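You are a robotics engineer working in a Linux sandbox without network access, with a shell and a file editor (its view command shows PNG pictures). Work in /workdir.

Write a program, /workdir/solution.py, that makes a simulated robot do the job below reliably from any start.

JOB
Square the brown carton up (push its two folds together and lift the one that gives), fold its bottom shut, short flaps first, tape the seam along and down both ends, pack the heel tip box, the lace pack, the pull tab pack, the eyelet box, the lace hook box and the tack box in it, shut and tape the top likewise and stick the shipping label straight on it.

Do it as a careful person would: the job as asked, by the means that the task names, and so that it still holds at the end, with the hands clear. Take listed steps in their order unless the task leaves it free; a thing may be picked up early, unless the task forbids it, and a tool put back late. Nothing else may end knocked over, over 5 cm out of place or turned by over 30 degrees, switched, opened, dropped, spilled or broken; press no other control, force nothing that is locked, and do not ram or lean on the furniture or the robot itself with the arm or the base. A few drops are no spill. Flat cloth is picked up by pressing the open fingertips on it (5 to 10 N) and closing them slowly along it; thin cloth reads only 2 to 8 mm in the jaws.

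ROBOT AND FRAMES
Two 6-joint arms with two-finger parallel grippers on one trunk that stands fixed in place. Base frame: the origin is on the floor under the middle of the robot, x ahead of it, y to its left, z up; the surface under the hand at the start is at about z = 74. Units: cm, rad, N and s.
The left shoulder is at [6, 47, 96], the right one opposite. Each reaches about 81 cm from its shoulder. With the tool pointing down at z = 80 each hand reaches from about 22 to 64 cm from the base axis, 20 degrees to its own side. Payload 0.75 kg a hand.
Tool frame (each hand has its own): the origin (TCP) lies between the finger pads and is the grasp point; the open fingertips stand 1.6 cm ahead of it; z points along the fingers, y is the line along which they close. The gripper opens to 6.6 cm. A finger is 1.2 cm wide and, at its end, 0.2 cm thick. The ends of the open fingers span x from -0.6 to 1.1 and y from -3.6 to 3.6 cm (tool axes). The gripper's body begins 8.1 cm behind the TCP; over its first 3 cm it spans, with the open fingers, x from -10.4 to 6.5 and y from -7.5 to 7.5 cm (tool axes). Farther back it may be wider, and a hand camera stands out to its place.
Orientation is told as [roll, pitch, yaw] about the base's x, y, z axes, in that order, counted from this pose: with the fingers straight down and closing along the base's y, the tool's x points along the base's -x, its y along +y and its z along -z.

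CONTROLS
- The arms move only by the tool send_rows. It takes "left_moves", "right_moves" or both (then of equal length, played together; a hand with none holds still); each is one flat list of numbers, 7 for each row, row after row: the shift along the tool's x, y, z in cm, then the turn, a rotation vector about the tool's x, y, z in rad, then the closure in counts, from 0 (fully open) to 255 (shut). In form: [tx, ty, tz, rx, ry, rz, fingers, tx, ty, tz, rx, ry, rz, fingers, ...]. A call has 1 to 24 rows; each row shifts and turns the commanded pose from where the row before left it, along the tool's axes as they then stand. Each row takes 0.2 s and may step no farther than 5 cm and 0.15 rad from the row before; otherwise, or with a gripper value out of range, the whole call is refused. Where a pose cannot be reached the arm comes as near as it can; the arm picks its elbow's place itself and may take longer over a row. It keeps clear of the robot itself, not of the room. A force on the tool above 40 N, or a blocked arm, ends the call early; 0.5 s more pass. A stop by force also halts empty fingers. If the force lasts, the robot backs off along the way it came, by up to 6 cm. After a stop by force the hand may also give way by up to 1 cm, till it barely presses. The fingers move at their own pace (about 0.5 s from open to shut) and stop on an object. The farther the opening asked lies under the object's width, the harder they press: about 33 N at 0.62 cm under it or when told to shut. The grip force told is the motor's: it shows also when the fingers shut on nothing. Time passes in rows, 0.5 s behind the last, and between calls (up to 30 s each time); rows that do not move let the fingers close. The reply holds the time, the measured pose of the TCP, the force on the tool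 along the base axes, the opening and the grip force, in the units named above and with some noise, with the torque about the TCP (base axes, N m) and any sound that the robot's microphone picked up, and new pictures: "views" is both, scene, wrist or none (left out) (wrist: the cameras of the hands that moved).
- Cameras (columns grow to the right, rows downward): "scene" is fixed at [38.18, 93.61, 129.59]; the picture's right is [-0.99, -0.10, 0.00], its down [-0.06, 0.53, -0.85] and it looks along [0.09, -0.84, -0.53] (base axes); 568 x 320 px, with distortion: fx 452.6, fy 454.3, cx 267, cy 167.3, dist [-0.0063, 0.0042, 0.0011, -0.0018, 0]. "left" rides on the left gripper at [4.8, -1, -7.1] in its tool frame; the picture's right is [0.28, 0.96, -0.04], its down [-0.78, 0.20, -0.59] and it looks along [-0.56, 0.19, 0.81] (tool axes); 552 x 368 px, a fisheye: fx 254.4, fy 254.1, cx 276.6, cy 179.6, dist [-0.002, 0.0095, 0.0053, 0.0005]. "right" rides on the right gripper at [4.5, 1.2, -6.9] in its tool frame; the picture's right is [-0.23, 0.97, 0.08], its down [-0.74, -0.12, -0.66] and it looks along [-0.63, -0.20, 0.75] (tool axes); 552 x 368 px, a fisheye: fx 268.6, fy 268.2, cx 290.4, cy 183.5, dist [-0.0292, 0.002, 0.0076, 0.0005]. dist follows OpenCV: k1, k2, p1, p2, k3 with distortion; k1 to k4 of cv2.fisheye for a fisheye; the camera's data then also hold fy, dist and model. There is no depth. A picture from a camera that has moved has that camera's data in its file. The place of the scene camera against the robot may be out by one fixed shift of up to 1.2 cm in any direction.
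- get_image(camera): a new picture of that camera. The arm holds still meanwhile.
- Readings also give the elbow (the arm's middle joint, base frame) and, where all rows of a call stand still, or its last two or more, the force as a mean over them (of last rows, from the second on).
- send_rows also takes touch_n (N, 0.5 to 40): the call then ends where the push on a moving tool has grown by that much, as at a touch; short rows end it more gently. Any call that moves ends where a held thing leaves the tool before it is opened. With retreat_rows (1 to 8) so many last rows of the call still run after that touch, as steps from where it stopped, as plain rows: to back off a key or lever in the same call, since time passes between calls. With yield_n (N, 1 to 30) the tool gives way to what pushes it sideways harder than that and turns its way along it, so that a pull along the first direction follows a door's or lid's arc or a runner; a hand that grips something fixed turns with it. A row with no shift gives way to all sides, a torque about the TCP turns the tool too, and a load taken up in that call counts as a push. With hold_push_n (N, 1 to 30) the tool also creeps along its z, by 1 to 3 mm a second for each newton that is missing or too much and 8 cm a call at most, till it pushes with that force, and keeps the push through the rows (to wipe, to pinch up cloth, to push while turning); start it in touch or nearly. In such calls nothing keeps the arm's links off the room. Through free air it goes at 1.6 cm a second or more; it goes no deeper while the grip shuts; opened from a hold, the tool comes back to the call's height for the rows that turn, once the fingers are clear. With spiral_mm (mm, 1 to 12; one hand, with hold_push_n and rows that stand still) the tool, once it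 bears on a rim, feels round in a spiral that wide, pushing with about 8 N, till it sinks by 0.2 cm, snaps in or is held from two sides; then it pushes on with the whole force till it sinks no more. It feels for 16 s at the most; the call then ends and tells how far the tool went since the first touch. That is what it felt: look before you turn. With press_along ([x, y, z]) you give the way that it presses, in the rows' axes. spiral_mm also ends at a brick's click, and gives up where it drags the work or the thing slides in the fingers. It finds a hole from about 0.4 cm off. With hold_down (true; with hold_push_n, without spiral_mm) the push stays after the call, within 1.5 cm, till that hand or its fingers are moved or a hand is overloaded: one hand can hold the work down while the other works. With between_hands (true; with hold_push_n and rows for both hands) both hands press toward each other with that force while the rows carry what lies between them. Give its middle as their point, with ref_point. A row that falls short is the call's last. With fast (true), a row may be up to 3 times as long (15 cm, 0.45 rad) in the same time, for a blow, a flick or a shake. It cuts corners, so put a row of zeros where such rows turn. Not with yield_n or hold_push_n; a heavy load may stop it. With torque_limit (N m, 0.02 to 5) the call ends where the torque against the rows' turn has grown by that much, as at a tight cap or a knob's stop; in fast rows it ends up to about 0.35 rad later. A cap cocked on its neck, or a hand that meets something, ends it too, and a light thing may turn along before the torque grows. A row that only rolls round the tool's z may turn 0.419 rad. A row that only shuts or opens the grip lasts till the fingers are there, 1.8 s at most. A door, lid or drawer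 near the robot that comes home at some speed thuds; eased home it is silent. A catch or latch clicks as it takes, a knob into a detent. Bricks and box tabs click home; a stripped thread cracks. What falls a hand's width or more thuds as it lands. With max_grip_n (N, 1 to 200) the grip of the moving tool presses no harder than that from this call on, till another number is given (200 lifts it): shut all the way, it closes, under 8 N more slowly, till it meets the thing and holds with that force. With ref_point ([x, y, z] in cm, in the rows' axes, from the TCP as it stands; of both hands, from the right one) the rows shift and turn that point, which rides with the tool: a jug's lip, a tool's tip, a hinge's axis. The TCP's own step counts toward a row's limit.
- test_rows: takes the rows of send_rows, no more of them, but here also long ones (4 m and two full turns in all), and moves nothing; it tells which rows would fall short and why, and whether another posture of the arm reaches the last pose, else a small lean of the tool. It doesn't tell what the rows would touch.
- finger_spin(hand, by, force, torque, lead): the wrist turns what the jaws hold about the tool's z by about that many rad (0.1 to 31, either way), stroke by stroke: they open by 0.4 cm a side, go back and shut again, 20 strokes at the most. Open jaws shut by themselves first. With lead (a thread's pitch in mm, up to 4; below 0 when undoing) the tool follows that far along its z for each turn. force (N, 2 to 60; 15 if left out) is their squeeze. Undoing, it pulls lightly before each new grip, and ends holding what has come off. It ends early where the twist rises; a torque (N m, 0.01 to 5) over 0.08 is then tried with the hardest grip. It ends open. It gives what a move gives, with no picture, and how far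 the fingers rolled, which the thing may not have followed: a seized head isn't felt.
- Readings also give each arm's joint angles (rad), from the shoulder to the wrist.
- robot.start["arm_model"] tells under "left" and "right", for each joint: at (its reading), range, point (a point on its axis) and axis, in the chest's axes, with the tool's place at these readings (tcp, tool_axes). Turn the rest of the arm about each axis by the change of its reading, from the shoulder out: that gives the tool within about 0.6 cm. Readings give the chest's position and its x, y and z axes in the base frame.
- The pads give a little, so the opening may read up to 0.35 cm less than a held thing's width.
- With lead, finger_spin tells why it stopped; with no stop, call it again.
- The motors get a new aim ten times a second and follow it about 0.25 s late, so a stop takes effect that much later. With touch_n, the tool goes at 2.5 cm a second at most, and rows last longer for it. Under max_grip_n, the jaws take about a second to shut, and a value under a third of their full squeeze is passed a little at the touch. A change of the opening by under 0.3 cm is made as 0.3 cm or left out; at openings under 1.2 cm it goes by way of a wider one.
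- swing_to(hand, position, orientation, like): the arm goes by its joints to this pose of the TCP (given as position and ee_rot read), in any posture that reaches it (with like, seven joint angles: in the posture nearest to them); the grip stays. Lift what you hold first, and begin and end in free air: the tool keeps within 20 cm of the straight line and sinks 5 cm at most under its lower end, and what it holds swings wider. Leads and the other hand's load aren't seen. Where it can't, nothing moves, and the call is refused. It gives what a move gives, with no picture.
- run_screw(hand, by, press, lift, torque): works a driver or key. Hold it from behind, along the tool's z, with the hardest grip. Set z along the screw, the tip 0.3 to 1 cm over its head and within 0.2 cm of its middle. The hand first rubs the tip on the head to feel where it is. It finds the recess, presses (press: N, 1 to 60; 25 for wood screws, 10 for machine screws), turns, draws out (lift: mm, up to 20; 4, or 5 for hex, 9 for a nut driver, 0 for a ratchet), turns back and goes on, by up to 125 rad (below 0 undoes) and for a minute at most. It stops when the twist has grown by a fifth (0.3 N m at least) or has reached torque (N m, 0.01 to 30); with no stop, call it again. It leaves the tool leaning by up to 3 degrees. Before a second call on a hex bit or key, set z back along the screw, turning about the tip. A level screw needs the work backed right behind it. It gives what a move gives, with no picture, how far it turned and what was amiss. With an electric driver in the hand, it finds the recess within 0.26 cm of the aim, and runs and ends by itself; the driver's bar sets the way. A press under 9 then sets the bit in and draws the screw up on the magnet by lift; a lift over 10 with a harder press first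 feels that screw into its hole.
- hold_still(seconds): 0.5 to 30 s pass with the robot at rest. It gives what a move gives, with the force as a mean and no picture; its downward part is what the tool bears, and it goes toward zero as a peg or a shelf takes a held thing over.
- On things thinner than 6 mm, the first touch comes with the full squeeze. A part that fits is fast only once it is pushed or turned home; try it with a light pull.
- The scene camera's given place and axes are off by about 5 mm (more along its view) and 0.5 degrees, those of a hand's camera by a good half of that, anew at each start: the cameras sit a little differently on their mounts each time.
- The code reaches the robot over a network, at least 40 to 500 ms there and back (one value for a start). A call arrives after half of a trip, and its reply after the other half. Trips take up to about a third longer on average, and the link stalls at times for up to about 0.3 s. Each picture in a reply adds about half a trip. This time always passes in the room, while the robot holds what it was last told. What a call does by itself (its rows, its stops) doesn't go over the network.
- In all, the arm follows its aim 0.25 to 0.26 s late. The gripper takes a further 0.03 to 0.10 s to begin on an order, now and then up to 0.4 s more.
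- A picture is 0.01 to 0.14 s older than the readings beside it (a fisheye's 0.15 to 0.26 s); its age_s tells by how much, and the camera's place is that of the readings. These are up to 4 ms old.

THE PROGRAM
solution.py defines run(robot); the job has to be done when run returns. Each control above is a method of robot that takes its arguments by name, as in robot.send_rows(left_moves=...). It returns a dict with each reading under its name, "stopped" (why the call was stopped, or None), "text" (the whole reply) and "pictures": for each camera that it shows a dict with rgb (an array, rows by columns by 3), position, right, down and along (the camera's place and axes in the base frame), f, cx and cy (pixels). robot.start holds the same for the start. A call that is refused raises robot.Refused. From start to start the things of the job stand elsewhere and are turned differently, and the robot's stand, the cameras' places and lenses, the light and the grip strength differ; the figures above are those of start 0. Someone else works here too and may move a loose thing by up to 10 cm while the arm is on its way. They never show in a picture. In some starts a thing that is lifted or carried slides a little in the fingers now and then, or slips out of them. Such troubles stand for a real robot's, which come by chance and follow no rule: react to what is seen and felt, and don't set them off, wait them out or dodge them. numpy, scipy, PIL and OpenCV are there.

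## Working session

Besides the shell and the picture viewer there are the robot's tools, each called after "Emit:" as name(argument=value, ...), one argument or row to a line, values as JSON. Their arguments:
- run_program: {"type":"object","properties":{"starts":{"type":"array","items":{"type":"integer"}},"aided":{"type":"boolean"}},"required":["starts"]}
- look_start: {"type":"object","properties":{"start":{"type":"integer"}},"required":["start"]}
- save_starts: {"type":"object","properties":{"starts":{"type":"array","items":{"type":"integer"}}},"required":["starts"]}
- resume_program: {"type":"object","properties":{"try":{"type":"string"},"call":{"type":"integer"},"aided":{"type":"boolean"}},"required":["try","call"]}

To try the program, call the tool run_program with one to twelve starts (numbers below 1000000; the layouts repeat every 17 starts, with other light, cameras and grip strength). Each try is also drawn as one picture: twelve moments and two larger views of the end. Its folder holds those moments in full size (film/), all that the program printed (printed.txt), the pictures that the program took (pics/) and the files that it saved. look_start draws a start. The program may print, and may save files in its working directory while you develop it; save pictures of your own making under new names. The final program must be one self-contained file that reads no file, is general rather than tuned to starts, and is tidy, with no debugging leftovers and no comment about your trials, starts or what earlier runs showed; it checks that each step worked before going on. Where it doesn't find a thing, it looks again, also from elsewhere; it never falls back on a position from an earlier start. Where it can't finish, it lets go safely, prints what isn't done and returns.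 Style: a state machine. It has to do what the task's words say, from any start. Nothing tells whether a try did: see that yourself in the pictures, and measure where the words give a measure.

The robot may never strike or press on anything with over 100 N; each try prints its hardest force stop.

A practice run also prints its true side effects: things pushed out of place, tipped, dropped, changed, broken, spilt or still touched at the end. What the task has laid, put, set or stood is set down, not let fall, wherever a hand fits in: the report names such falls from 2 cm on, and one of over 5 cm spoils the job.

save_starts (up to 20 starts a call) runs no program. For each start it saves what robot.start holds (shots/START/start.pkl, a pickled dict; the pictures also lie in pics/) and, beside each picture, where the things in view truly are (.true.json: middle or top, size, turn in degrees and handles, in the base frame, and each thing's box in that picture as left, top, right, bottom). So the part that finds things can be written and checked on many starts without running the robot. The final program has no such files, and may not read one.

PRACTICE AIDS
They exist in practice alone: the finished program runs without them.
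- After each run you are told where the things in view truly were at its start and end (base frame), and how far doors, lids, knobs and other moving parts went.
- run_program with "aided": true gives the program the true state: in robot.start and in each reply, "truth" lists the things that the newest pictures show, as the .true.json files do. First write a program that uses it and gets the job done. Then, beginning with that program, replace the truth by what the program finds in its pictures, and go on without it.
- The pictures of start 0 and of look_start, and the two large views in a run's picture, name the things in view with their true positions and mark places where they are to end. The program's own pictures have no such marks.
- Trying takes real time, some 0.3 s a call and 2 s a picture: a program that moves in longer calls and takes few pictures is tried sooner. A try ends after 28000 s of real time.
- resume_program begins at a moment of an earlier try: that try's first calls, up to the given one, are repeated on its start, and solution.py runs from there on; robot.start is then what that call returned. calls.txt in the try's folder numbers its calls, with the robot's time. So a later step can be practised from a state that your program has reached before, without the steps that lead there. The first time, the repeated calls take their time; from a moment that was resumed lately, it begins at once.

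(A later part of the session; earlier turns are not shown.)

```bash
cd /workdir; cat src/a_base.py src/b_model.py
```

```text
import math
import numpy as np
import cv2
from scipy.spatial.transform import Rotation

UP = np.array([0.0, 0.0, 1.0])
FINGERS_DOWN = np.diag([-1.0, 1.0, -1.0])
SIDES = ("left", "right")
rad = math.radians


def vec(*a):
    return np.array(a, float)


def unit(v):
    v = np.asarray(v, float)
    return v / (np.linalg.norm(v, axis=-1, keepdims=True) + 1e-12)


def norm(v):
    return float(np.linalg.norm(v))


def wrap(a, period=2 * math.pi):
    return (a + period / 2) % period - period / 2


def turn(v):
    return cv2.Rodrigues(np.asarray(v, float).reshape(3))[0]


def turn_of(R):
    return Rotation.from_matrix(R).as_rotvec()


def rx(a):
    c, s = math.cos(a), math.sin(a)
    return np.array([[1, 0, 0], [0, c, -s], [0, s, c]])


def ry(a):
    c, s = math.cos(a), math.sin(a)
    return np.array([[c, 0, s], [0, 1, 0], [-s, 0, c]])


def rz(a):
    c, s = math.cos(a), math.sin(a)
    return np.array([[c, -s, 0], [s, c, 0], [0, 0, 1]])


def aim(heading, dip, spin=0.0):
    """Tool axes with the fingers toward a heading, dipped below level and spun about themselves (degrees)."""
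    return rz(rad(heading)) @ ry(rad(90 + dip)) @ rz(rad(spin))


def axes(z, x=None, y=None):
    """Tool axes from the way the fingers point and a hint for x or y."""
    z = unit(z)
    if x is None:
        x = np.cross(y, z)
    x = unit(x - z * np.dot(x, z))
    return np.column_stack([x, np.cross(z, x), z])


class Pose:
    def __init__(self, p=(0, 0, 0), R=None):
        self.p = np.array(p, float)
        self.R = np.eye(3) if R is None else np.array(R, float)

    def __mul__(self, other):
        return Pose(self.p + self.R @ other.p, self.R @ other.R)

    def __call__(self, *points):
        points = points[0] if len(points) == 1 else points
        return np.asarray(points, float) @ self.R.T + self.p

    def inv(self):
        return Pose(-self.R.T @ self.p, self.R.T)

    def moved(self, shift):
        return Pose(self.p + shift, self.R)

    def ahead(self, d):
        return self.moved(self.R[:, 2] * d)

    def toward(self, other, s):
        return Pose(self.p + s * (other.p - self.p), self.R @ turn(s * turn_of(self.R.T @ other.R)))

    def __repr__(self):
        return "%s z%s x%s" % (np.round(self.p, 2), np.round(self.R[:, 2], 3), np.round(self.R[:, 0], 3))


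class Camera:
    """A picture with its lens and its place."""

    def __init__(self, data):
        self.rgb = np.ascontiguousarray(np.asarray(data["rgb"], np.uint8))
        self.h, self.w = self.rgb.shape[:2]
        u, _, vt = np.linalg.svd(np.column_stack([data["right"], data["down"], data["along"]]))
        self.pose = Pose(data["position"], u @ vt)
        self.f = vec(data["f"], data.get("fy", data["f"]))
        self.c = vec(data["cx"], data["cy"])
        self.k = np.r_[np.asarray(data.get("dist", ()), float), np.zeros(5)]
        self.fisheye = data.get("model") == "fisheye"

    def pixels_of(self, q):
        k = self.k
        if self.fisheye:
            r = np.hypot(q[..., 0], q[..., 1]) + 1e-9
            t = np.arctan2(r, q[..., 2])
            s = np.minimum(t, 1.4) ** 2
            d = t * (1 + s * (k[0] + s * (k[1] + s * (k[2] + s * k[3]))))
            return q[..., :2] * (d / r)[..., None] * self.f + self.c
        z = np.maximum(q[..., 2], 1e-3)
        x, y = q[..., 0] / z, q[..., 1] / z
        s = np.minimum(x * x + y * y, 2.0)
        g = 1 + s * (k[0] + s * (k[1] + s * k[4]))
        u = x * g + 2 * k[2] * x * y + k[3] * (s + 2 * x * x)
        v = y * g + k[2] * (s + 2 * y * y) + 2 * k[3] * x * y
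        return np.stack([u, v], -1) * self.f + self.c

    def project(self, points):
        return self.pixels_of((np.asarray(points, float) - self.pose.p) @ self.pose.R)

    def rays(self, pixels):
        m = (np.asarray(pixels, float) - self.c) / self.f
        k = self.k
        if self.fisheye:
            d = np.linalg.norm(m, axis=-1) + 1e-9
            t = d.copy()
            for _ in range(8):
                s = np.minimum(t, 1.4) ** 2
                t = d / (1 + s * (k[0] + s * (k[1] + s * (k[2] + s * k[3]))))
            q = np.concatenate([m * (np.sin(t) / d)[..., None], np.cos(t)[..., None]], -1)
        else:
            q = np.concatenate([m, np.ones_like(m[..., :1])], -1)
            for _ in range(5):
                q[..., :2] += m - (self.pixels_of(q) - self.c) / self.f
        return unit(q) @ self.pose.R.T

    def on_level(self, pixels, z):
        d = self.rays(pixels)
        return self.pose.p + d * ((z - self.pose.p[2]) / np.minimum(d[..., 2:], -1e-3))


def spins(angles, axis):
    """Turns about the y (1) or z (2) axis, one for each angle."""
    c, s = np.cos(angles), np.sin(angles)
    i, j = (axis + 1) % 3, (axis + 2) % 3
    R = np.zeros(np.shape(angles) + (3, 3))
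    R[..., axis, axis], R[..., i, i], R[..., j, j], R[..., i, j], R[..., j, i] = 1, c, c, -s, s
    return R


class Linkage:
    """Joint angles of one arm for tool poses, and the other way round."""
    UPPER, FORE, HAND, CRANK = 30.58, 30.0, 19.97, 0.196
    LOW = vec(-3.054, -1.815, 0.035, -3.054, -1.833, -3.054)
    HIGH = vec(3.054, 1.222, 3.107, 3.054, 2.199, 3.054)

    def __init__(self, side, shoulder):
        self.sign = 1.0 if side == "right" else -1.0
        self.shoulder = np.array(shoulder, float)

    def stretch(self, pose):
        return norm(pose.ahead(-self.HAND).p - self.shoulder)

    def solve(self, p, R):
        """Both postures (wrist bent one way or the other) for each of the poses."""
        w = p - self.HAND * R[..., 2] - self.shoulder
        d = np.clip(np.linalg.norm(w, axis=-1), 1, self.UPPER + self.FORE - 1e-6)
        az = np.arctan2(w[..., 1], w[..., 0])
        line = np.arctan2(np.hypot(w[..., 0], w[..., 1]), w[..., 2])
        upper = line - np.arccos((self.UPPER ** 2 + d * d - self.FORE ** 2) / (2 * self.UPPER * d))
        fore = line + np.arccos((self.FORE ** 2 + d * d - self.UPPER ** 2) / (2 * self.FORE * d))
        m = np.swapaxes(spins(az, 2) @ spins(fore, 1), -1, -2) @ R
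        bend = np.arccos(np.clip(m[..., 2, 2], -1, 1))
        roll, spin = np.arctan2(m[..., 1, 2], m[..., 0, 2]), np.arctan2(m[..., 2, 1], -m[..., 2, 0])
        s, lift = self.sign, upper - self.CRANK
        return np.array([np.stack([s * az, lift, fore - lift, s * wrap(roll + flip), way * bend, s * wrap(spin + flip)], -1)
                         for way, flip in ((1, 0), (-1, math.pi))])

    def sweep(self, q):
        """Elbow, wrist and tool axes for each of the postures."""
        s = self.sign
        a = spins(s * q[..., 0], 2)
        elbow = self.shoulder + (a @ spins(q[..., 1] + self.CRANK, 1))[..., 2] * self.UPPER
        f = a @ spins(q[..., 1] + q[..., 2], 1)
        return elbow, elbow + f[..., 2] * self.FORE, f @ spins(s * q[..., 3], 2) @ spins(q[..., 4], 1) @ spins(s * q[..., 5], 2)

    def postures(self, pose):
        return self.solve(pose.p, pose.R)

    def frames(self, q):
        elbow, wrist, R = self.sweep(q)
        return elbow, wrist, Pose(wrist + R[:, 2] * self.HAND, R)

    def nearest(self, pose, q):
        """The posture for this pose that follows on from q."""
        return min(q + wrap(self.postures(pose) - q), key=lambda c: np.abs(c - q).sum())

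    def slack(self, q):
        """How far the nearest joint is from its stop; the stretched elbow counts as one."""
        return np.minimum(np.minimum(q - self.LOW, self.HIGH - q).min(-1), (q[..., 2] - self.CRANK - 0.25) / 2)

    def weight(self, q):
        """Torque of the arm's own weight about each joint, N m."""
        s = self.sign
        elbow, wrist, tool = self.frames(q)
        a = rz(s * q[0])
        f = a @ ry(q[1] + q[2])
        axis = np.array([s * UP, a[:, 1], a[:, 1], s * f[:, 2], (f @ rz(s * q[3]))[:, 1], s * tool.R[:, 2]])
        pivot = np.array([self.shoulder, self.shoulder, elbow, wrist, wrist, wrist])
        torque = np.zeros(6)
        for last, mass, p in ((1, 0.8, self.shoulder + (elbow - self.shoulder) * 0.68), (2, 0.5, elbow + (wrist - elbow) * 0.35),
                              (3, 0.41, elbow + (wrist - elbow) * 0.84), (4, 0.115, tool(0, 0, -15.3)), (5, 0.59, tool(-2.4, 0, -9.5))):
            arm = p - pivot[:last + 1]
            torque[:last + 1] += 0.0981 * mass * (axis[:last + 1, 1] * arm[:, 0] - axis[:last + 1, 0] * arm[:, 1])
        return torque


def pose_read(reply, side):
    roll, pitch, yaw = reply[side + "_ee_rot"]
    return Pose(reply[side + "_position"], rz(yaw) @ ry(pitch) @ rx(roll) @ FINGERS_DOWN)


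def joints_read(reply, side):
    return np.delete(np.array(reply[side + "_joint angles"], float), 2)


class Boxes:
    """A thing made of boxes, each given as (pose, half sizes)."""
    CORNERS = np.array([[x, y, z] for x in (-1, 1) for y in (-1, 1) for z in (-1, 1)], float)

    def __init__(self, parts):
        self.parts = list(parts)
        self.p = np.array([a.p for a, _ in self.parts])
        self.R = np.array([a.R for a, _ in self.parts])
        self.half = np.array([h for _, h in self.parts], float)

    def place(self, index, local):
        return self.p[index] + np.einsum("nij,nj->ni", self.R[index], local)

    def corners(self):
        return self.p[:, None] + np.einsum("bij,bcj->bci", self.R, self.CORNERS * self.half[:, None])

    def depths(self, origin, rays):
        """How far each ray goes before it meets each box."""
        o = np.einsum("bij,bi->bj", self.R, origin - self.p)[:, None]
        d = rays @ self.R
        d[np.abs(d) < 1e-9] = 1e-9
        mid, wide = -o / d, self.half[:, None] / np.abs(d)
        near, far = (mid - wide).max(2), (mid + wide).min(2)
        return np.where((near < far) & (far > 0), near, np.inf)

    def distance(self, points):
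        """How far each point is from the nearest box (negative inside)."""
        flat = np.ascontiguousarray(points.reshape(-1, 3).T, np.float32)
        best = np.full(flat.shape[1], 99, np.float32)
        for p, R, half in zip(self.p, self.R, self.half):
            d = np.abs(np.float32(R.T) @ flat - np.float32(R.T @ p)[:, None]) - np.float32(half)[:, None]
            best = np.minimum(best, np.sqrt((np.maximum(d, 0) ** 2).sum(0)) + np.minimum(d.max(0), 0))
        return best.reshape(points.shape[:-1])

    def contour(self, cam, spacing):
        """Points of the visible contour edges: box, place in it, pixel, outward normal, depth of what lies behind."""
        eye = np.einsum("bij,bi->bj", self.R, cam.pose.p - self.p)
        rows = []
        for b, (e, h) in enumerate(zip(eye, self.half)):
            for k, i, j in ((0, 1, 2), (1, 2, 0), (2, 0, 1)):
                n = int(2 * h[k] / spacing)
                for si, sj in ((-1, -1), (-1, 1), (1, -1), (1, 1)):
                    if n and (si * e[i] > h[i]) != (sj * e[j] > h[j]):
                        row = np.zeros((n, 10))
                        row[:, i], row[:, j] = si * h[i], sj * h[j]
                        row[:, k] = ((np.arange(n) + 0.5) * 2 / n - 1) * h[k]
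                        row[:, 3 + k], row[:, 6 + i], row[:, 6 + j], row[:, 9] = 0.02, si * 0.02, sj * 0.02, b
                        rows.append(row)
        rows = np.vstack(rows)
        index, local = rows[:, 9].astype(int), rows[:, :3]
        points = self.place(index, local)
        uv = cam.project(points)
        normal = unit(cam.project(self.place(index, local + rows[:, 3:6])) - uv)[:, ::-1] * (1, -1)
        normal *= np.sign(((cam.project(self.place(index, local + rows[:, 6:9])) - uv) * normal).sum(1))[:, None]
        away = np.linalg.norm(points - cam.pose.p, axis=1)
        seen = self.depths(cam.pose.p, unit(points - cam.pose.p)).min(0) > away - 0.05
        seen &= (uv > 3).all(1) & (uv < (cam.w - 4, cam.h - 4)).all(1) & ((points - cam.pose.p) @ cam.pose.R[:, 2] > 0.3 * away)
        index, local, uv, normal = index[seen], local[seen], uv[seen], normal[seen]
        behind = self.depths(cam.pose.p, cam.rays(uv + 0.3 * normal)).min(0)
        behind = np.minimum(behind, self.depths(cam.pose.p, cam.rays(uv + 4 * normal)).min(0))
        return index, local, uv, normal, behind - away[seen]


CARD, LONG, SHORT, FLAP = 0.38, 24.0, 17.0, 8.6
RIM = (5.06, 4.68, 5.06, 4.68)
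FRONT, RIGHT, BACK, LEFT = range(4)
BOTTOM, TOP = -1, 1
INSET = (0.38, 0.36)


def wall_frames(pose, corner=math.pi / 2):
    """Frames in the middle of the front, right, back and left wall: x along it, y outward, z to the top."""
    a, b = vec(-LONG / 2, SHORT / 2, 0), vec(LONG / 2, SHORT / 2, 0)
    side = SHORT * vec(math.cos(corner), -math.sin(corner), 0)
    ring = [a, b, b + side, a + side, a]
    frames = []
    for p, q in zip(ring, ring[1:]):
        R = axes(UP, x=q - p)
        frames.append(pose * Pose((p + q) / 2 + R[:, 1] * CARD / 2, R))
    return frames


def flap_frame(wall, k, end, fold):
    """Frame on a flap's crease: x along it, y out of its outer face, z to its free edge."""
    return wall * Pose((0, 0, end * RIM[k]), (np.eye(3) if end == TOP else ry(math.pi)) @ rx(fold))


def carton_boxes(pose, corner=math.pi / 2, bottom=(0, 0, 0, 0), top=(0, 0, 0, 0)):
    """The four walls, the four bottom flaps and the four top flaps."""
    walls = wall_frames(pose, corner)
    wide = (LONG / 2, SHORT / 2) * 2
    parts = [(walls[k], (wide[k], CARD / 2, RIM[k])) for k in range(4)]
    for end, folds in ((BOTTOM, bottom), (TOP, top)):
        parts += [(flap_frame(walls[k], k, end, folds[k]).ahead(FLAP / 2), (wide[k] - INSET[k % 2], CARD / 2, FLAP / 2))
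                  for k in range(4)]
    return Boxes(parts)


def lying(x, y, yaw, table):
    """Pose of the carton when it lies on its front wall; yaw tells the way to its right wall."""
    return Pose((x, y, table + CARD + SHORT / 2), rz(yaw) @ rx(-math.pi / 2))


class Carton:
    """Where the carton is and how its creases stand."""

    def __init__(self, pose, corner, folds=np.zeros(8)):
        self.pose, self.corner, self.folds = pose, corner, np.array(folds, float)

    def flaps(self, end):
        return self.folds[:4] if end == BOTTOM else self.folds[4:]

    def boxes(self):
        return carton_boxes(self.pose, self.corner, self.flaps(BOTTOM), self.flaps(TOP))

    def middle(self):
        return self.pose(SHORT / 2 * math.cos(self.corner), SHORT / 2 * (1 - math.sin(self.corner)), 0)

    def crease(self, k, end, fold=0.0):
        return flap_frame(wall_frames(self.pose, self.corner)[k], k, end, fold)

    def upper_end(self):
        return TOP if self.pose.R[2, 2] > 0 else BOTTOM

    def lid(self):
        """Frame on the outer face of the upper end when shut: x along the seam toward the robot, y to the right arm."""
        along = self.pose.R[:, 0] * np.sign(self.pose.R[:, 0] @ (-1, 0.4, 0))
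        return Pose(self.middle() + UP * (RIM[FRONT] + CARD / 2), axes(UP, x=along))

    def facing(self, x, y):
        """The wall that faces this way in the lid's frame."""
        return int(np.argmax([wall.R[:, 1] @ self.lid().R @ (x, y, 0) for wall in wall_frames(self.pose, self.corner)]))


ROLLER, ROLL = 1.2, 5.3
ROLL_AXLE, HANDLE = vec(-10.5, 5.95, 0), vec(-23.3, 3.3, 0)
GUN_BALLS = np.array([(0, 0, w, 1.25) for w in (-1.6, 0, 1.6)] + [(-1.7, 1.7, w, 1.2) for w in (-1.6, 0, 1.6)] + [(-4.6, 2.7, 0, 2.8)]
                     + [(*(ROLL_AXLE + rz(a)[:, 0] * 2.8), 2.9) for a in np.arange(6) * math.pi / 3]
                     + [(*(HANDLE + (u, 0, 0)), 1.8) for u in (-4.8, -2.4, 0, 2.4, 4.8)])


def gun_parts(pose):
    """The tape gun. Its frame sits in the roller: x toward the nose, y to the blade's side, z along the axle."""
    parts = [(Pose(HANDLE), (6.2, 1.1, 1.7)), (Pose((-3.3, 2.6, 0), rz(-0.7)), (5.4, 1.6, 2.7))]
    parts += [(Pose(ROLL_AXLE, rz(a)), (4.9, 2.2, 2.9)) for a in np.arange(4) * math.pi / 4]
    return [(pose * p, half) for p, half in parts]


FINGER_BALLS = np.array([(0.0, 0.15, 1.25, 0.35), (0.5, 0.15, 1.25, 0.35), (0.25, 0.45, 0.3, 0.8), (-0.5, 0.75, -1.1, 0.8),
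                         (0.8, 0.75, -1.1, 0.8), (-0.8, 1.1, -2.6, 1.05), (1.0, 1.1, -2.6, 1.05), (-1.4, 1.4, -4.5, 1.2),
                         (1.3, 1.4, -4.5, 1.2), (-2.2, 1.7, -6.8, 1.35), (1.2, 1.7, -6.8, 1.35)])
FINGER_ENDS = 14


def hand_balls(side, width):
    """Balls (x, y, z, radius) that fill a gripper, the fingertips first."""
    eye = 1.3 if side == "right" else -1.3
    balls = [(x, s * (y + width / 2), z, r) for x, y, z, r in FINGER_BALLS for s in (-1, 1)]
    balls += [(x, y, -9.4, 1.75) for x in (-1.1, 0.4) for y in np.linspace(-6.3, 6.3, 6)]
    return np.array(balls + [(5.2, eye, -8.4, 1.45), (3.2, eye, -8.8, 0.9), (-8.6, 0, -11.7, 3.1), (-5, 0, -12.3, 1.7),
                             (-1.3, 0, -12.3, 3.1)])


def sample(image, pixels):
    pixels = np.asarray(pixels, np.float32)
    return cv2.remap(image, pixels[..., 0], pixels[..., 1], cv2.INTER_LINEAR, borderMode=cv2.BORDER_REPLICATE)
```

```bash
cd /workdir; cat src/c_motion.py src/d_plan.py src/f_work.py
```

```text
TIP = 1.6
OPEN, SHUT = 0, 255


def tips(point, R, x=0.0, y=0.0):
    """Tool pose that puts the fingertips, or a spot beside them, at this point."""
    return Pose(np.asarray(point, float) - R @ (x, y, TIP), R)


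def gap(width):
    """Closure that gives this opening."""
    return float(np.clip(255 * (1 - width / 6.6), 0, 255))


class Setback(Exception):
    """A step did not go as it should."""


class Arm:
    """One arm: where it truly is, where it is meant to be, and what it has been told."""
    FRICTION = vec(3.0, 16.0, 7.0, 3.5, 4.5, 4.0) / 1000
    SAG = vec(0, 3.3, 1.5, 13, 10, 10) / 1000
    LINK_RADII = (4.2, 4.0, 3.5, 3.5, 3.0, 3.0, 4.5, 4.5, 3.5, 3.5)

    def __init__(self, side, start):
        self.side = side
        self.link = Linkage(side, np.add(start["chest position"], start["arm_model"][side]["point"][1]))
        self.offsets = np.zeros(6)
        self.mount_shift, self.mount_turn = np.zeros(3), np.zeros(3)
        self.grip = OPEN
        self.load, self.load_up = np.zeros((0, 4)), None
        self.read(start)
        self.rebase()

    def read(self, reply):
        self.reading = joints_read(reply, self.side)
        self.force = np.array(reply[self.side + "_contact_force"], float)
        self.torque = np.array(reply[self.side + "_ft_torque"], float)
        self.width = reply[self.side + "_width"]

    @property
    def q(self):
        return self.reading + self.offsets

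    @property
    def pose(self):
        return self.link.frames(self.q)[2]

    @property
    def goal(self):
        return self.link.frames(self.goal_q)[2]

    def rebase(self):
        self.goal_q = self.q
        self.drift, self.trim = np.zeros(6), np.zeros(6)
        self.told = self.order(self.q, self.drift)

    def order(self, q, drift):
        """The pose to ask for so that the soft joints come to rest at q."""
        return self.link.frames(q - self.offsets - self.SAG * self.link.weight(q) + self.FRICTION * drift + self.trim)[2]

    def balls(self, q, width=None):
        """Middles and radii of the balls of hand, load and links, for each of the postures."""
        elbow, wrist, R = self.link.sweep(np.asarray(q))
        own = np.vstack([hand_balls(self.side, self.width if width is None else width), self.load, (-0.7, 0, -16, 3.8)])
        hand = wrist[..., None, :] + (own[:, :3] + (0, 0, Linkage.HAND)) @ np.swapaxes(R, -1, -2)
        links = [wrist + (elbow - wrist) * s for s in np.linspace(0, 1, 7)]
        links += [elbow + (self.link.shoulder - elbow) * s for s in (0.2, 0.4, 0.6)]
        return np.concatenate([hand, np.stack(links, -2)], -2), np.r_[own[:, 3], self.LINK_RADII]

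    def leg(self, q0, target, n):
        """Joint angles of n steps to a pose (in a straight line) or to a posture."""
        if isinstance(target, Pose):
            start, steps = self.link.frames(q0)[2], [q0]
            for i in range(n):
                steps.append(self.link.nearest(start.toward(target, (i + 1) / n), steps[-1]))
            return steps[1:]
        return [q0 + (target - q0) * (i + 1) / n for i in range(n)]

    def leg_rows(self, q0, target, pace):
        steps = [q0] + self.leg(q0, target, 8)
        poses = [self.link.frames(q)[2] for q in steps]
        length = sum(norm(b.p - a.p) for a, b in zip(poses, poses[1:]))
        angle = sum(norm(turn_of(a.R.T @ b.R)) for a, b in zip(poses, poses[1:]))
        joints = np.abs(np.diff(steps, axis=0)).sum(0).max()
        return max(1, math.ceil(max(length / pace, angle / min(0.125, 0.05 + 0.04 * pace), joints / 0.25) - 1e-3))


class Body:
    """Both arms and the calls that move them."""

    def __init__(self, robot):
        self.robot = robot
        self.arms = {side: Arm(side, robot.start) for side in SIDES}
        self.left, self.right = self.arms["left"], self.arms["right"]
        self.reply = robot.start

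    def take(self, reply):
        self.reply = reply
        for arm in self.arms.values():
            arm.read(reply)

    def move(self, left=None, right=None, pace=2.0, **options):
        """Play lists of stages: a pose, a posture or None (stay), alone or paired with a closure."""
        ways = {self.arms[s]: w if isinstance(w, list) else [w] for s, w in zip(SIDES, (left, right)) if w is not None}
        tracks = {arm: [(arm.goal_q, arm.drift, arm.grip, arm.told)] for arm in ways}
        for i in range(max(map(len, ways.values()))):
            stages = {}
            for arm, way in ways.items():
                q, _, grip, _ = tracks[arm][-1]
                stage = way[i] if i < len(way) else None
                target, grip = stage if isinstance(stage, tuple) else (stage, grip)
                stages[arm] = q, q if target is None else target, grip
            n = max(arm.leg_rows(q, target, pace) for arm, (q, target, _) in stages.items())
            for arm, (q0, target, grip) in stages.items():
                for q in arm.leg(q0, target, n):
                    before, drift = tracks[arm][-1][:2]
                    drift = np.clip(drift + (q - before) / 0.003, -1, 1)
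                    tracks[arm].append((q, drift, grip, arm.order(q, drift)))
        return self.play(tracks, options)

    def play(self, tracks, options):
        rows = []
        for i in range(1, len(next(iter(tracks.values())))):
            steps = [track[i - 1][3].inv() * track[i][3] for track in tracks.values()]
            n = 1 + int(max(max(norm(s.p) / 4.9, norm(turn_of(s.R)) / 0.148) for s in steps))
            rows += [{arm: track[i][:3] + (track[i - 1][3].toward(track[i][3], (j + 1) / n),) for arm, track in tracks.items()}
                     for j in range(n)]
        size = math.ceil(len(rows) / math.ceil(len(rows) / 24))
        for first in range(0, len(rows), size):
            moves = {arm.side + "_moves": [] for arm in tracks}
            for row in rows[first:first + size]:
                for arm, state in row.items():
                    step = arm.told.inv() * state[3]
                    arm.goal_q, arm.drift, arm.grip, arm.told = state
                    moves[arm.side + "_moves"] += [float(v) for v in (*step.p, *turn_of(step.R), arm.grip)]
            self.take(self.robot.send_rows(**moves, **options))
            if self.reply["stopped"] or "out of reach" in self.reply["text"]:
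                for arm in tracks:
                    self.anchor(arm)
                return False
        return True

    def anchor(self, arm):
        """Rows are relative: tell the arm its own pose once, so that the commanded pose is known."""
        arm.rebase()
        angles = Rotation.from_matrix(arm.told.R @ FINGERS_DOWN).as_euler("xyz")
        try:
            self.take(self.robot.swing_to(hand=arm.side, position=arm.told.p.tolist(), orientation=angles.tolist(),
                                          like=self.reply[arm.side + "_joint angles"]))
        except self.robot.Refused as e:
            print("   anchor refused", e)

    def settle(self, *arms, within=0.15):
        """Correct what is left between the goal and the true pose."""
        for _ in range(3):
            off = [arm for arm in arms if norm(arm.goal.p - arm.pose.p) > within]
            if not off:
                return
            for arm in off:
                error = arm.goal_q - arm.q
                told = arm.link.nearest(arm.told, arm.reading) + arm.offsets + arm.SAG * arm.link.weight(arm.goal_q)
                back = (error * arm.drift < 0) & (np.abs(error) > 0.002)
                arm.drift = np.where(back, np.sign(error), arm.drift)
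                arm.trim = np.where(back, arm.trim, told + error * (np.abs(error) > 0.001) - arm.goal_q - arm.FRICTION * arm.drift)
            self.move(**{arm.side: [None] for arm in off})


FRAME = [(Pose((-10, 0, 63.3)), (30, 62, 20)), (Pose((6, 47, 88)), (7, 7, 10)), (Pose((6, -47, 88)), (7, 7, 10))]


def ball_gaps(a, ra, b, rb):
    """Least gap between two sets of balls."""
    d = (a ** 2).sum(-1)[..., None] + (b ** 2).sum(-1)[..., None, :] - 2 * a @ np.swapaxes(b, -1, -2)
    return (np.sqrt(np.maximum(d, 0)) - ra[:, None] - rb).min((-1, -2))


class Space:
    """What one arm has to keep clear of: things, the work (which its finger ends and load may touch) and the other arm."""
    LEVER = vec(55, 55, 45, 22, 24, 12)

    def __init__(self, arm, things, work=(), other=None, width=None):
        self.arm, self.other, self.width = arm, other, width
        self.things, self.work = Boxes(list(things) + FRAME), Boxes(work)

    def clearance(self, q):
        c, r = self.arm.balls(q, self.width)
        links = len(Arm.LINK_RADII)
        free = (self.things.distance(c) - r).min(-1)
        body = np.r_[FINGER_ENDS:len(r) - links - 1 - len(self.arm.load), len(r) - links - 1:len(r)]
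        free = np.minimum(free, (self.work.distance(c[..., body, :]) - r[body]).min(-1))
        free = np.minimum(free, ball_gaps(c[..., :-links - 1, :], r[:-links - 1], c[..., 2 - links:, :], r[2 - links:]))
        if self.other is not None:
            free = np.minimum(free, ball_gaps(c, r, *self.other) - 0.5)
        if self.arm.load_up is not None:
            free = np.minimum(free, 12 + 40 * (self.arm.link.sweep(q)[2] @ self.arm.load_up)[..., 2])
        return free

    def rate(self, ways, bias=0.0, margin=2.0):
        """Cost of each way (equally long lists of poses) in its better posture, and the joint angles along it."""
        link = self.arm.link
        q = link.solve(np.array([[a.p for a in way] for way in ways]), np.array([[a.R for a in way] for way in ways]))
        q = np.unwrap(q, axis=2)
        slack = link.slack(q - self.arm.offsets).min(-1)
        bend = np.abs(q[..., 4]).min(-1)
        jump = np.abs(np.diff(q[..., 3], axis=2, prepend=q[..., :1, 3])).max(-1)
        cost = bias + 30 * np.maximum(0.25 - slack, 0) ** 2 + 15 * np.maximum(0.5 - bend, 0) ** 2
        cost = cost + 0.03 * np.abs(q[:, :, 0] - self.arm.goal_q).sum(-1) + 0.1 * (q[:, :, 0, 4] < 0)
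        cost[(slack < 0.03) | (bend < 0.17) | (jump > 1.3)] = np.inf
        usable = np.isfinite(cost)
        if usable.any():
            free = self.clearance(q[usable]).min(-1)
            cost[usable] += 4 * (np.maximum(margin - free, 0) / margin) ** 2 + 20 * np.maximum(-free, 0)
        best, each = cost.argmin(0), np.arange(len(ways))
        return cost[best, each], q[best, each]

    def choose(self, ways, bias=0.0, margin=2.0, limit=10.0):
        """The number of the best way and the joint angles along it."""
        cost, q = self.rate(ways, np.asarray(bias), margin)
        best = int(cost.argmin())
        self.cost = cost[best]
        if self.cost > limit:
            raise Setback("the %s hand has no room to work" % self.arm.side)
        return best, q[best]

    def route(self, start, end, margin=2.0):
        """Postures that lead from start to end through free air."""
        ends = self.clearance(np.array([start, end]))
        span = lambda a, b: np.linalg.norm((a - b) * self.LEVER, axis=-1)

        def reached(a, b):
            line = np.linspace(a, b, int(span(a, b) / 1.2) + 2)
            need = np.minimum(ends[0] + 0.04 * span(line, start), ends[1] + 0.04 * span(line, end)) - 0.15
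            blocked = np.flatnonzero(self.clearance(line) < np.minimum(need, margin))
            return (line[max(blocked[0] - 2, 0)], False) if len(blocked) else (b, True)

        def branch(tree, i):
            return [] if i < 0 else branch(tree, tree[1][i]) + [tree[0][i]]

        def grow(tree, toward):
            i = int(span(np.array(tree[0]), toward).argmin())
            q, whole = reached(tree[0][i], toward)
            tree[0].append(q)
            tree[1].append(i)
            return q, whole

        if reached(start, end)[1]:
            return [end]
        chance = np.random.default_rng(0)
        low = np.maximum(Linkage.LOW + 0.2, (-0.9, -1.2, 0.7, -3, -1.6, -3))
        high = np.minimum(Linkage.HIGH - 0.2, (1.7, 1.0, 2.7, 3, 1.9, 3))
        trees, found = (([start], [-1]), ([end], [-1])), []
        for n in range(900):
            spread = vec(0.4, 0.4, 0.4, 0.6, 0.6, 0.8) * min(0.5 + n / 60, 2.5)
            toward = start + (end - start) * chance.uniform(0, 1) + spread * (chance.normal(size=6) - (0, 0.7, 0.2, 0, 0, 0))
            if grow(trees[1 - n % 2], grow(trees[n % 2], np.clip(toward, low, high))[0])[1]:
                path = branch(trees[0], len(trees[0][0]) - 1) + branch(trees[1], len(trees[1][0]) - 1)[-2::-1]
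                found.append(self.shorten(path, lambda a, b: reached(a, b)[1]))
            if len(found) >= 4 or (found and n > 100):
                return min(found, key=lambda path: span(np.array(path[1:]), np.array(path[:-1])).sum())[1:]
        raise Setback("the %s arm finds no free way" % self.arm.side)

    @staticmethod
    def shorten(path, open_between):
        for _ in range(3):
            i = 1
            while i < len(path) - 1:
                if open_between(path[i - 1], path[i + 1]):
                    del path[i]
                    continue
                nearer = 0.7 * path[i] + 0.15 * (path[i - 1] + path[i + 1])
                if open_between(path[i - 1], nearer) and open_between(nearer, path[i + 1]):
                    path[i] = nearer
                i += 1
        return path


class Worker(Body):
    """The arms in the room: what stands where, and free moves round it."""

    def __init__(self, robot):
        super().__init__(robot)
        self.table = None
        self.carton = None
        self.things = {}

    def other(self, arm):
        return self.right if arm is self.left else self.left

    def space(self, arm, touch=(), without=(), width=None, other="now"):
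        """The room for one arm; the parts of the carton go by their numbers."""
        groups = dict(self.things, table=[(Pose((60, 0, self.table - 10)), (60, 90, 10))])
        groups.update({k: [part] for k, part in enumerate(self.carton.boxes().parts if self.carton else ())})
        named = lambda name, names: name in names or (isinstance(name, int) and "carton" in names)
        parts = lambda touched: [part for name, group in groups.items() for part in group
                                 if not named(name, without) and named(name, touch) == touched]
        mate = self.other(arm)
        balls = None if other is None else mate.balls(mate.goal_q if isinstance(other, str) else other)
        return Space(arm, parts(False), parts(True), balls, width)

    def go(self, arm, way, **options):
        return self.move(**{arm.side: way}, **options)

    def travel(self, arm, q, grip=None, pace=4.0, **room):
        """Bring an arm to a posture through free air, and set its fingers on the way."""
        grip = arm.grip if grip is None else grip
        for _ in range(3):
            width = max(arm.width, 6.6 * (1 - grip / 255))
            route = self.space(arm, width=width, **room).route(arm.goal_q, q)
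            if self.go(arm, [(stage, grip) for point in route for stage in (point, None)], pace=pace):
                if np.abs(arm.q - q).max() < 0.12:
                    return
                self.anchor(arm)
        raise Setback("the %s arm does not get through" % arm.side)

    def park(self, arm):
        self.travel(arm, arm.link.postures(Pose(arm.link.shoulder * (1, 0.9, 1) + (30, 0, 6), aim(0, 90)))[0])
```

```bash
cd /workdir; cat src/g_steps.py exp/dev.py exp/s2.py exp/f1.py
```

```text
STANDING = RIM[FRONT] + FLAP


def wall_hold(frame, span, dips=(0, 0)):
    """Both hands with the open fingertips on two walls; the frame has x from the left one to the right one, z along the tips."""
    hands = []
    for side, dip in zip((-1, 1), dips):
        R = axes(vec(-side * math.cos(rad(dip)), -math.sin(rad(dip)), 0), y=vec(0, 0, side))
        hands.append(frame * tips((side * span / 2, 0, 0), R, -0.25))
    return tuple(hands)


class Job(Worker):
    def both(self, pairs, **options):
        return self.move(*map(list, zip(*pairs)), **options)

    def square(self, over=134):
        flat = self.carton.pose
        site = Pose((*flat(-LONG / 2, SHORT / 2, 0)[:2], self.table), axes(UP, x=flat.R[:, 0]))

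        def stop(foot, lift=0.0, dip=67):
            return tips(site(foot, 0, CARD + lift), site.R @ aim(0, dip), -0.25)

        def fork(corner, foot, spin, deep=0.0, push=0.0, lift=0.0):
            """The right hand astride the right fold, its lower finger so deep under it."""
            c, s = math.cos(rad(corner)), math.sin(rad(corner))
            dip, roll = np.interp(corner, (90, 140), (70, 60)), 0
            point = vec(foot + LONG + (SHORT - deep) * c + CARD * s - push, 0, CARD + (SHORT - deep) * s - CARD * c + lift)
            return tips(site(point), site.R @ aim(180, dip, 90 * spin) @ ry(-spin * rad(roll)), 0.25, -3.3 * spin)

        spin = 1
        above, down = (stop(-1, 7), fork(2, 0, spin, 0, -1, 7)), (stop(-1, -0.25), fork(2, 0, spin, 0, -1, 0.45))
        opening = [(stop(foot, -0.2, dip), fork(corner, foot, spin, deep, push)) for corner, foot, dip, deep, push in (
            (20, 0, 67, 0, 3.5), (35, 0, 65, 0, 2.4), (50, 2, 58, 0, 1.5), (65, 6, 50, 0, 1.2), (80, 8, 42, 0.5, 1.0), (94, 8, 35, 1.3, 0.8))]
        folding = [fork(corner, 8, spin, deep, push) for corner, deep, push in ((104, 1.1, 0.7), (116, 0.6, 0.5), (126, 0.2, 0.3), (over, 0, 0.2))]
        ways = [[pair[0] for pair in [above, down] + opening], [pair[1] for pair in [above, down] + opening] + folding]
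        plans = [self.space(arm, ["table"], ["carton"], 6.6, None).rate([ways[i]]) for i, arm in enumerate((self.left, self.right))]
        print("square", plans[0][0], plans[1][0]); assert plans[0][0] + plans[1][0] < 8
        self.travel(self.right, plans[1][1][0][0], OPEN)
        self.travel(self.left, plans[0][1][0][0], OPEN)
        lag = lambda: (self.right.pose.p - self.right.goal.p - self.left.pose.p + self.left.goal.p) @ site.R[:, 0]
        assert self.move(down[0], fork(0, 0, spin, 0, -1.3, -0.5), pace=1.2)
        floor = self.right.pose(0.25, -3.3 * spin, TIP)[2] - self.table
        print("floor", floor)
        for high, push in ((0.75, 3.8), (0.5, 4.4), (1.0, 4.4)):
            assert self.move(stop(0, -0.3), fork(0, 0, spin, 0, -1, floor + high), pace=1.2)
            self.settle(self.right, within=0.1)
            assert self.move(right=fork(0, 0, spin, 0, 2.4, floor + high), pace=0.6)
            self.show("pinch %.2f" % lag())
            if lag() < 0.7:
                continue
            rising = [(stop(0, -0.3), fork(corner, 0, spin, 0, push - less, floor + 0.8)) for corner, less in ((3, 0.8), (10, 0))] + opening[:2]
            assert self.both(rising[:1], pace=0.5)
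            assert self.both(rising[1:], pace=0.8)
            self.show("given %.2f" % lag())
            if lag() < 3.1:
                break
            assert self.both(rising[::-1])
        else:
            raise Setback('no')
        assert self.both(opening[2:], pace=1.2)
        assert self.move(left=[stop(2, 4, 44), stop(-14, 20, 44)])
        assert self.move(right=folding, pace=1.2)
        self.robot.hold_still(seconds=5); self.note("over")
        assert self.move(right=[fork(corner, 8, spin, deep, push) for corner, deep, push in ((130, 0, 0.2), (110, 0, 0.2), (100, -0.5, 0), (85, -4, 0))], pace=1.2)
        self.note("free")

    def stand(self):
        lie = self.carton
        site = Pose((*lie.middle()[:2], self.table), axes(UP, x=lie.pose.R[:, 0]))
        def hold(corner, slant, dips=(5, 5), loose=0.0, lift=0.0, tipped=0.0):
            """Hands offset along the short walls, which stand at a slant."""
            offset = np.interp(corner, (120, 135), (10.5, 14))
            line = rz(rad(slant))[:2, :2] @ (LONG * math.sin(rad(corner)) + 2 * CARD + loose, offset + LONG * math.cos(rad(corner)))
            tilt = math.degrees(math.atan2(line[1], line[0]))
            z = STANDING if tipped else LONG / 2 * math.sin(rad(corner - 90 - slant)) + SHORT / 2 * math.cos(rad(slant))
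            frame = Pose(site(0, 0, z + lift), site.R @ rx((1 - tipped) * math.pi / 2) @ rz(rad(tilt)))
            return wall_hold(frame, norm(line), (dips[0] + tilt, dips[1] - tilt))

        now = math.degrees(lie.corner)
        reach = [hold(now, now - 90, (32, 20), 8, 8), hold(now, now - 90, (32, 20), 3)]
        tipping = [hold(now, now - 90, (32, 20)), hold(100, 8, (28, 20)), hold(115, 8, (20, 15)), hold(128, 8, (10, 10)), hold(135, 8, loose=-2.5)]
        tipping += [hold(135, 8, (5, 5), 0, lift, s) for s, lift in ((0.05, 7), (0.3, 10), (0.5, 10), (0.75, 7.5), (1, 2.5), (1, 0.1))]
        leave = [hold(c, s, (5, 5), loose, lift, 1) for c, s, loose, lift in ((135, 8, 0, 0), (115, 0, 0, 0), (100, -8, 0, 0), (90, -12, 2, 0), (90, -12, 8, 5))]
        plans = [self.space(arm, ["table"], ["carton"], 6.6, None).rate([[pair[i] for pair in reach + tipping + leave]])
                 for i, arm in enumerate((self.left, self.right))]
        print("stand", plans[0][0], plans[1][0]); assert plans[0][0] + plans[1][0] < 8
        self.travel(self.right, plans[1][1][0][0], OPEN)
        self.travel(self.left, plans[0][1][0][0], OPEN)
        for pair in [reach[1]] + tipping[:1] + [hold(90, 0, (30, 20))] + tipping[1:4] + [hold(135, 8)]:
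            assert self.both([pair], pace=1.0)
            self.rel()
        self.note("held")
        assert self.both(tipping[5:-1], pace=1.5)
        self.note("tipped")
        assert self.both(tipping[-1:] + leave, pace=0.8)
        self.note("stood")


np.set_printoptions(suppress=True, precision=2, linewidth=200)
import time, pickle, builtins, base64, zlib, sys
def print(*a):
    with open('out.txt','a') as f: builtins.print(*a,file=f)
CAL={(41.6,9.6):dict(left=([1.68,0.71,-0.68,-4.68,-1.78,-2.26],[-0.1,0.3,0.39],[-0.4,0.04,-0.03]),right=([0.77,0.48,-0.67,-2.18,-1.28,0.2],[0.06,-0.01,0.16],[0.01,-0.22,0.]),shift=(0.74,0.02,0.1))}
def enc(o):
    if isinstance(o,dict): return {k:enc(v) for k,v in o.items()}
    if type(o) in (list,tuple): return type(o)(enc(v) for v in o)
    if type(o).__name__ in globals() and hasattr(o,'__dict__'): return {'@':type(o).__name__,'d':enc(o.__dict__)}
    return o
def dec(o):
    if isinstance(o,dict):
        if '@' in o:
            x=object.__new__(globals()[o['@']]); x.__dict__.update(dec(o['d'])); return x
        return {k:dec(v) for k,v in o.items()}
    if type(o) in (list,tuple): return type(o)(dec(v) for v in o)
    return o
class Spy:
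    def __init__(s,robot): s._r=robot; s.n=0; s.Refused=robot.Refused; s.start=dict(robot.start); s.hook=None; s.before=None
    def __getattr__(s,name):
        def call(**k):
            if s.before: s.before()
            s.n+=1
            r=getattr(s._r,name)(**k)
            if s.hook: s.hook(name,r)
            return r
        return call
class Dev(Job):
    def __init__(s, robot):
        spy=Spy(robot); s.T={}; s._fresh={}; s._states={}; s._pics=[]; s._calls=[]; s.v={}; s.shift=np.zeros(3)
        res=globals().get('RESUME')
        if res:
            st=dec(pickle.loads(zlib.decompress(base64.b64decode(res)))); spy.start={**st['reply'],**spy.start}
            spy.start.setdefault('arm_model',{k:{'point':[0,[6,y,0]]} for k,y in zip(SIDES,(47,-47))})
        Job.__init__(s,spy); spy.hook=s.hook; spy.before=s.snap
        if res:
            spy.n=st.pop('n'); st.pop('reply'); arms=st.pop('arms'); s.__dict__.update(st)
            for k in SIDES: s.arms[k].__dict__.update(arms[k].__dict__)
        else: s.hook('start',spy.start)
    def known(s):
        c=CAL[tuple(s.T['brown carton']['centre'][:2])]
        for k,a in s.arms.items():
            o,ms,mt=c[k]; a.offsets=np.radians(o); a.mount_shift=vec(*ms); a.mount_turn=np.radians(mt); s.anchor(a)
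        s.shift=vec(*c['shift']); s.table=s.T['brown carton']['foot_top_z'][0]+s.shift[2]
        t=s.T['brown carton']; s.carton=Carton(lying(*(t['centre']+s.shift)[:2],rad(t['yaw']),s.table),rad(2))
        s.believe()
    def snap(s):
        st={k:v for k,v in s.__dict__.items() if k[0]!='_' and k not in('robot','left','right','reply','views')}
        st.update(n=s.robot.n,reply={k:v for k,v in s.reply.items() if k not in('pictures','truth')})
        s._states[s.robot.n]=zlib.compress(pickle.dumps(enc(st)))
    def hook(s,name,r):
        if r.get('truth') and r.get('pictures'):
            for t in r['truth']: s.T[t['name']]=t; s._fresh[t['name']]=t
        for c,p in (r.get('pictures') or {}).items():
            s._pics.append(dict(n=s.robot.n,cam=c,data=p,truth=r.get('truth'),arms=enc(s.arms),carton=enc(s.carton),table=s.table,things=enc(s.things),tag=sys._getframe(3).f_code.co_name))
        if name!='get_image':
            if name!='start': s._fresh={}
            s._calls.append((name,r.get('stopped'),r.get('t'),{k:(a.told.p,a.told.R,joints_read(r,k),r[k+'_contact_force'],r[k+'_ft_torque'],a.drift,a.goal_q-a.offsets) for k,a in s.arms.items() if k+'_contact_force' in r}))
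            for l in r.get('text','').split('\n'):
                if l and not l.startswith(('t:','left_','right_','chest','truth','pictures','taken')) and 'joints allow' not in l and 'stops so far' not in l: print('   TXT',s.robot.n,l[:220])
    def show(s,tag,sides=SIDES):
        for k in sides:
            a=s.arms[k]; m=a.pose; g=a.goal
            print(f"#{s.robot.n} {tag} {k[0]} tip{m(0,0,TIP).round(1)} e{m.p-g.p} er{np.degrees(turn_of(m.R@g.R.T)).round(1)} F{a.force.round()} w{a.width}")
    def pic(s,*cams):
        for c in cams: s.robot.get_image(camera=c)
    def true_carton(s):
        return true_carton(s._fresh,s.T,s.shift,s.carton)
    def believe(s):
        c=s.true_carton()
        if c: s.carton=c
        for n,t in s.T.items():
            if 'carton' in n or 'size' not in t or 'centre' not in t: continue
            P=Pose(t['centre']+s.shift,rz(rad(t['yaw'])))
            if 'gun' in n:
                if not len(s.right.load): s.gun=P*Pose((14.13,-5.05,0)); s.things['gun']=gun_parts(s.gun)
            else: s.things[n]=[(P,np.array(t['size'])/2)]
    def note(s,tag,cams=('scene',),sides=SIDES):
        s.show(tag,sides); s.pic(*cams); c=s.true_carton()
        if c: print('    TRUE',describe(c))
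    def rel(s,walls=(LEFT,RIGHT)):
        s.pic('scene'); c=s.true_carton(); W=wall_frames(c.pose,c.corner)
        print('#%d'%s.robot.n,'corner %.1f'%math.degrees(c.corner),'x',c.pose.R[:,0],np.degrees(c.flaps(c.upper_end())).round(),*[(W[k].inv()(a.pose(-0.25,0,TIP)),a.pose.p-a.goal.p) for k,a in zip(walls,(s.left,s.right))])
    def save(s):
        s.snap()
        pickle.dump(s._pics,open('pics.pkl','wb')); pickle.dump(s._calls,open('calls.pkl','wb')); pickle.dump(s._states,open('states.pkl','wb'))
WALLS=('front','right','back','left')
PARTS=['brown carton']+['brown carton %s wall'%w for w in WALLS[1:]]+['brown carton %s %s flap'%(w,e) for e in('bottom','top') for w in WALLS]
def describe(c):
    return f"mid{c.middle().round(1)} x{c.pose.R[:,0]} z{c.pose.R[:,2]} corner {math.degrees(c.corner):.1f} flaps{np.degrees(c.folds).round().astype(int)}"
def true_carton(F,T,shift,prior=None):
    corner=prior.corner if prior else rad(2)
    for k in (1,2,3):
        if PARTS[k] in F: corner=rad(F[PARTS[k]]['now'] if k!=2 else 180-F[PARTS[k]]['now'])
    c=Carton(Pose(),corner,[rad(T[n]['now']) if n in T else 0 for n in PARTS[4:]]); B=c.boxes(); a=[];b=[]
    for k,n in enumerate(PARTS):
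        if n in F:
            a.append(B.p[k]); b.append(F[n]['centre']+shift)
            if k>=4: a.append(c.crease(k%4,BOTTOM if k<8 else TOP).p); b.append(F[n]['pivot']+shift)
    if len(a)<3: return None
    a=np.array(a); b=np.array(b)
    if np.linalg.svd(a-a.mean(0))[1][1]<2: return None
    R=Rotation.align_vectors(b-b.mean(0),a-a.mean(0))[0].as_matrix(); c.pose=Pose(b.mean(0)-R@a.mean(0),R)
    return c
def eye(target,heading,dip,dist,spin=0):
    R=aim(heading,dip,spin); v=R@unit(vec(-0.3,0,0.95)); cam=vec(*target)-v*dist
    return Pose(cam-R@vec(4.6,0,-7),R)
def run(robot):
    d=Dev(robot)
    try: main(d)
    except Exception:
        import traceback; print(traceback.format_exc()[-900:])
    d.save()
def main(d):
    d.known()
    d.square()
    d.believe()
    assert 1.2<d.carton.corner<1.9
    d.stand(); d.believe()
    d.park(d.left); d.park(d.right); d.note('parked')
def main(d):
    d.pic('scene'); d.believe(); c0=d.carton; end=c0.upper_end()
    def sheared(corner):
        c=Carton(c0.pose*Pose(R=rz((corner-c0.corner)*0.4)),corner); c.pose=c.pose.moved(c0.middle()-c.middle()); return c
    def on(k,fold,dip,off=0.0,r=6,spin=180):
        c=sheared(np.interp(fold,(3,15),(c0.corner,math.pi/2)))
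        out=c.crease(k,end).R[:,1]
        return tips(c.crease(k,end,rad(fold))(0,CARD/2+off,r),aim(math.degrees(math.atan2(-out[1],-out[0])),dip,spin),0.75)
    way=lambda k:[on(k,0,40,4),on(k,0,40,1)]+[on(k,f,np.interp(f,(0,130),(40,85))) for f in (3,9,15,30,50,75,95,110,125,138)]
    W=[way(LEFT),way(RIGHT)]
    for arm,w in zip((d.left,d.right),W):
        i,q=d.space(arm,['carton'],[4,5,6,7],6.6,None).choose([w]); d.travel(arm,q[0],OPEN)
    for a in range(1,len(W[0])):
        ok=d.move(W[0][a],W[1][a],pace=1); d.rel()
        if not ok or norm(d.left.pose.p-d.left.goal.p)>1.2: break
    d.robot.hold_still(seconds=12)
    d.move(d.left.goal.ahead(-16),d.right.goal.ahead(-16)); d.note('up',('scene','left'))
    d.robot.hold_still(seconds=8); d.note('wait',sides=[])
```

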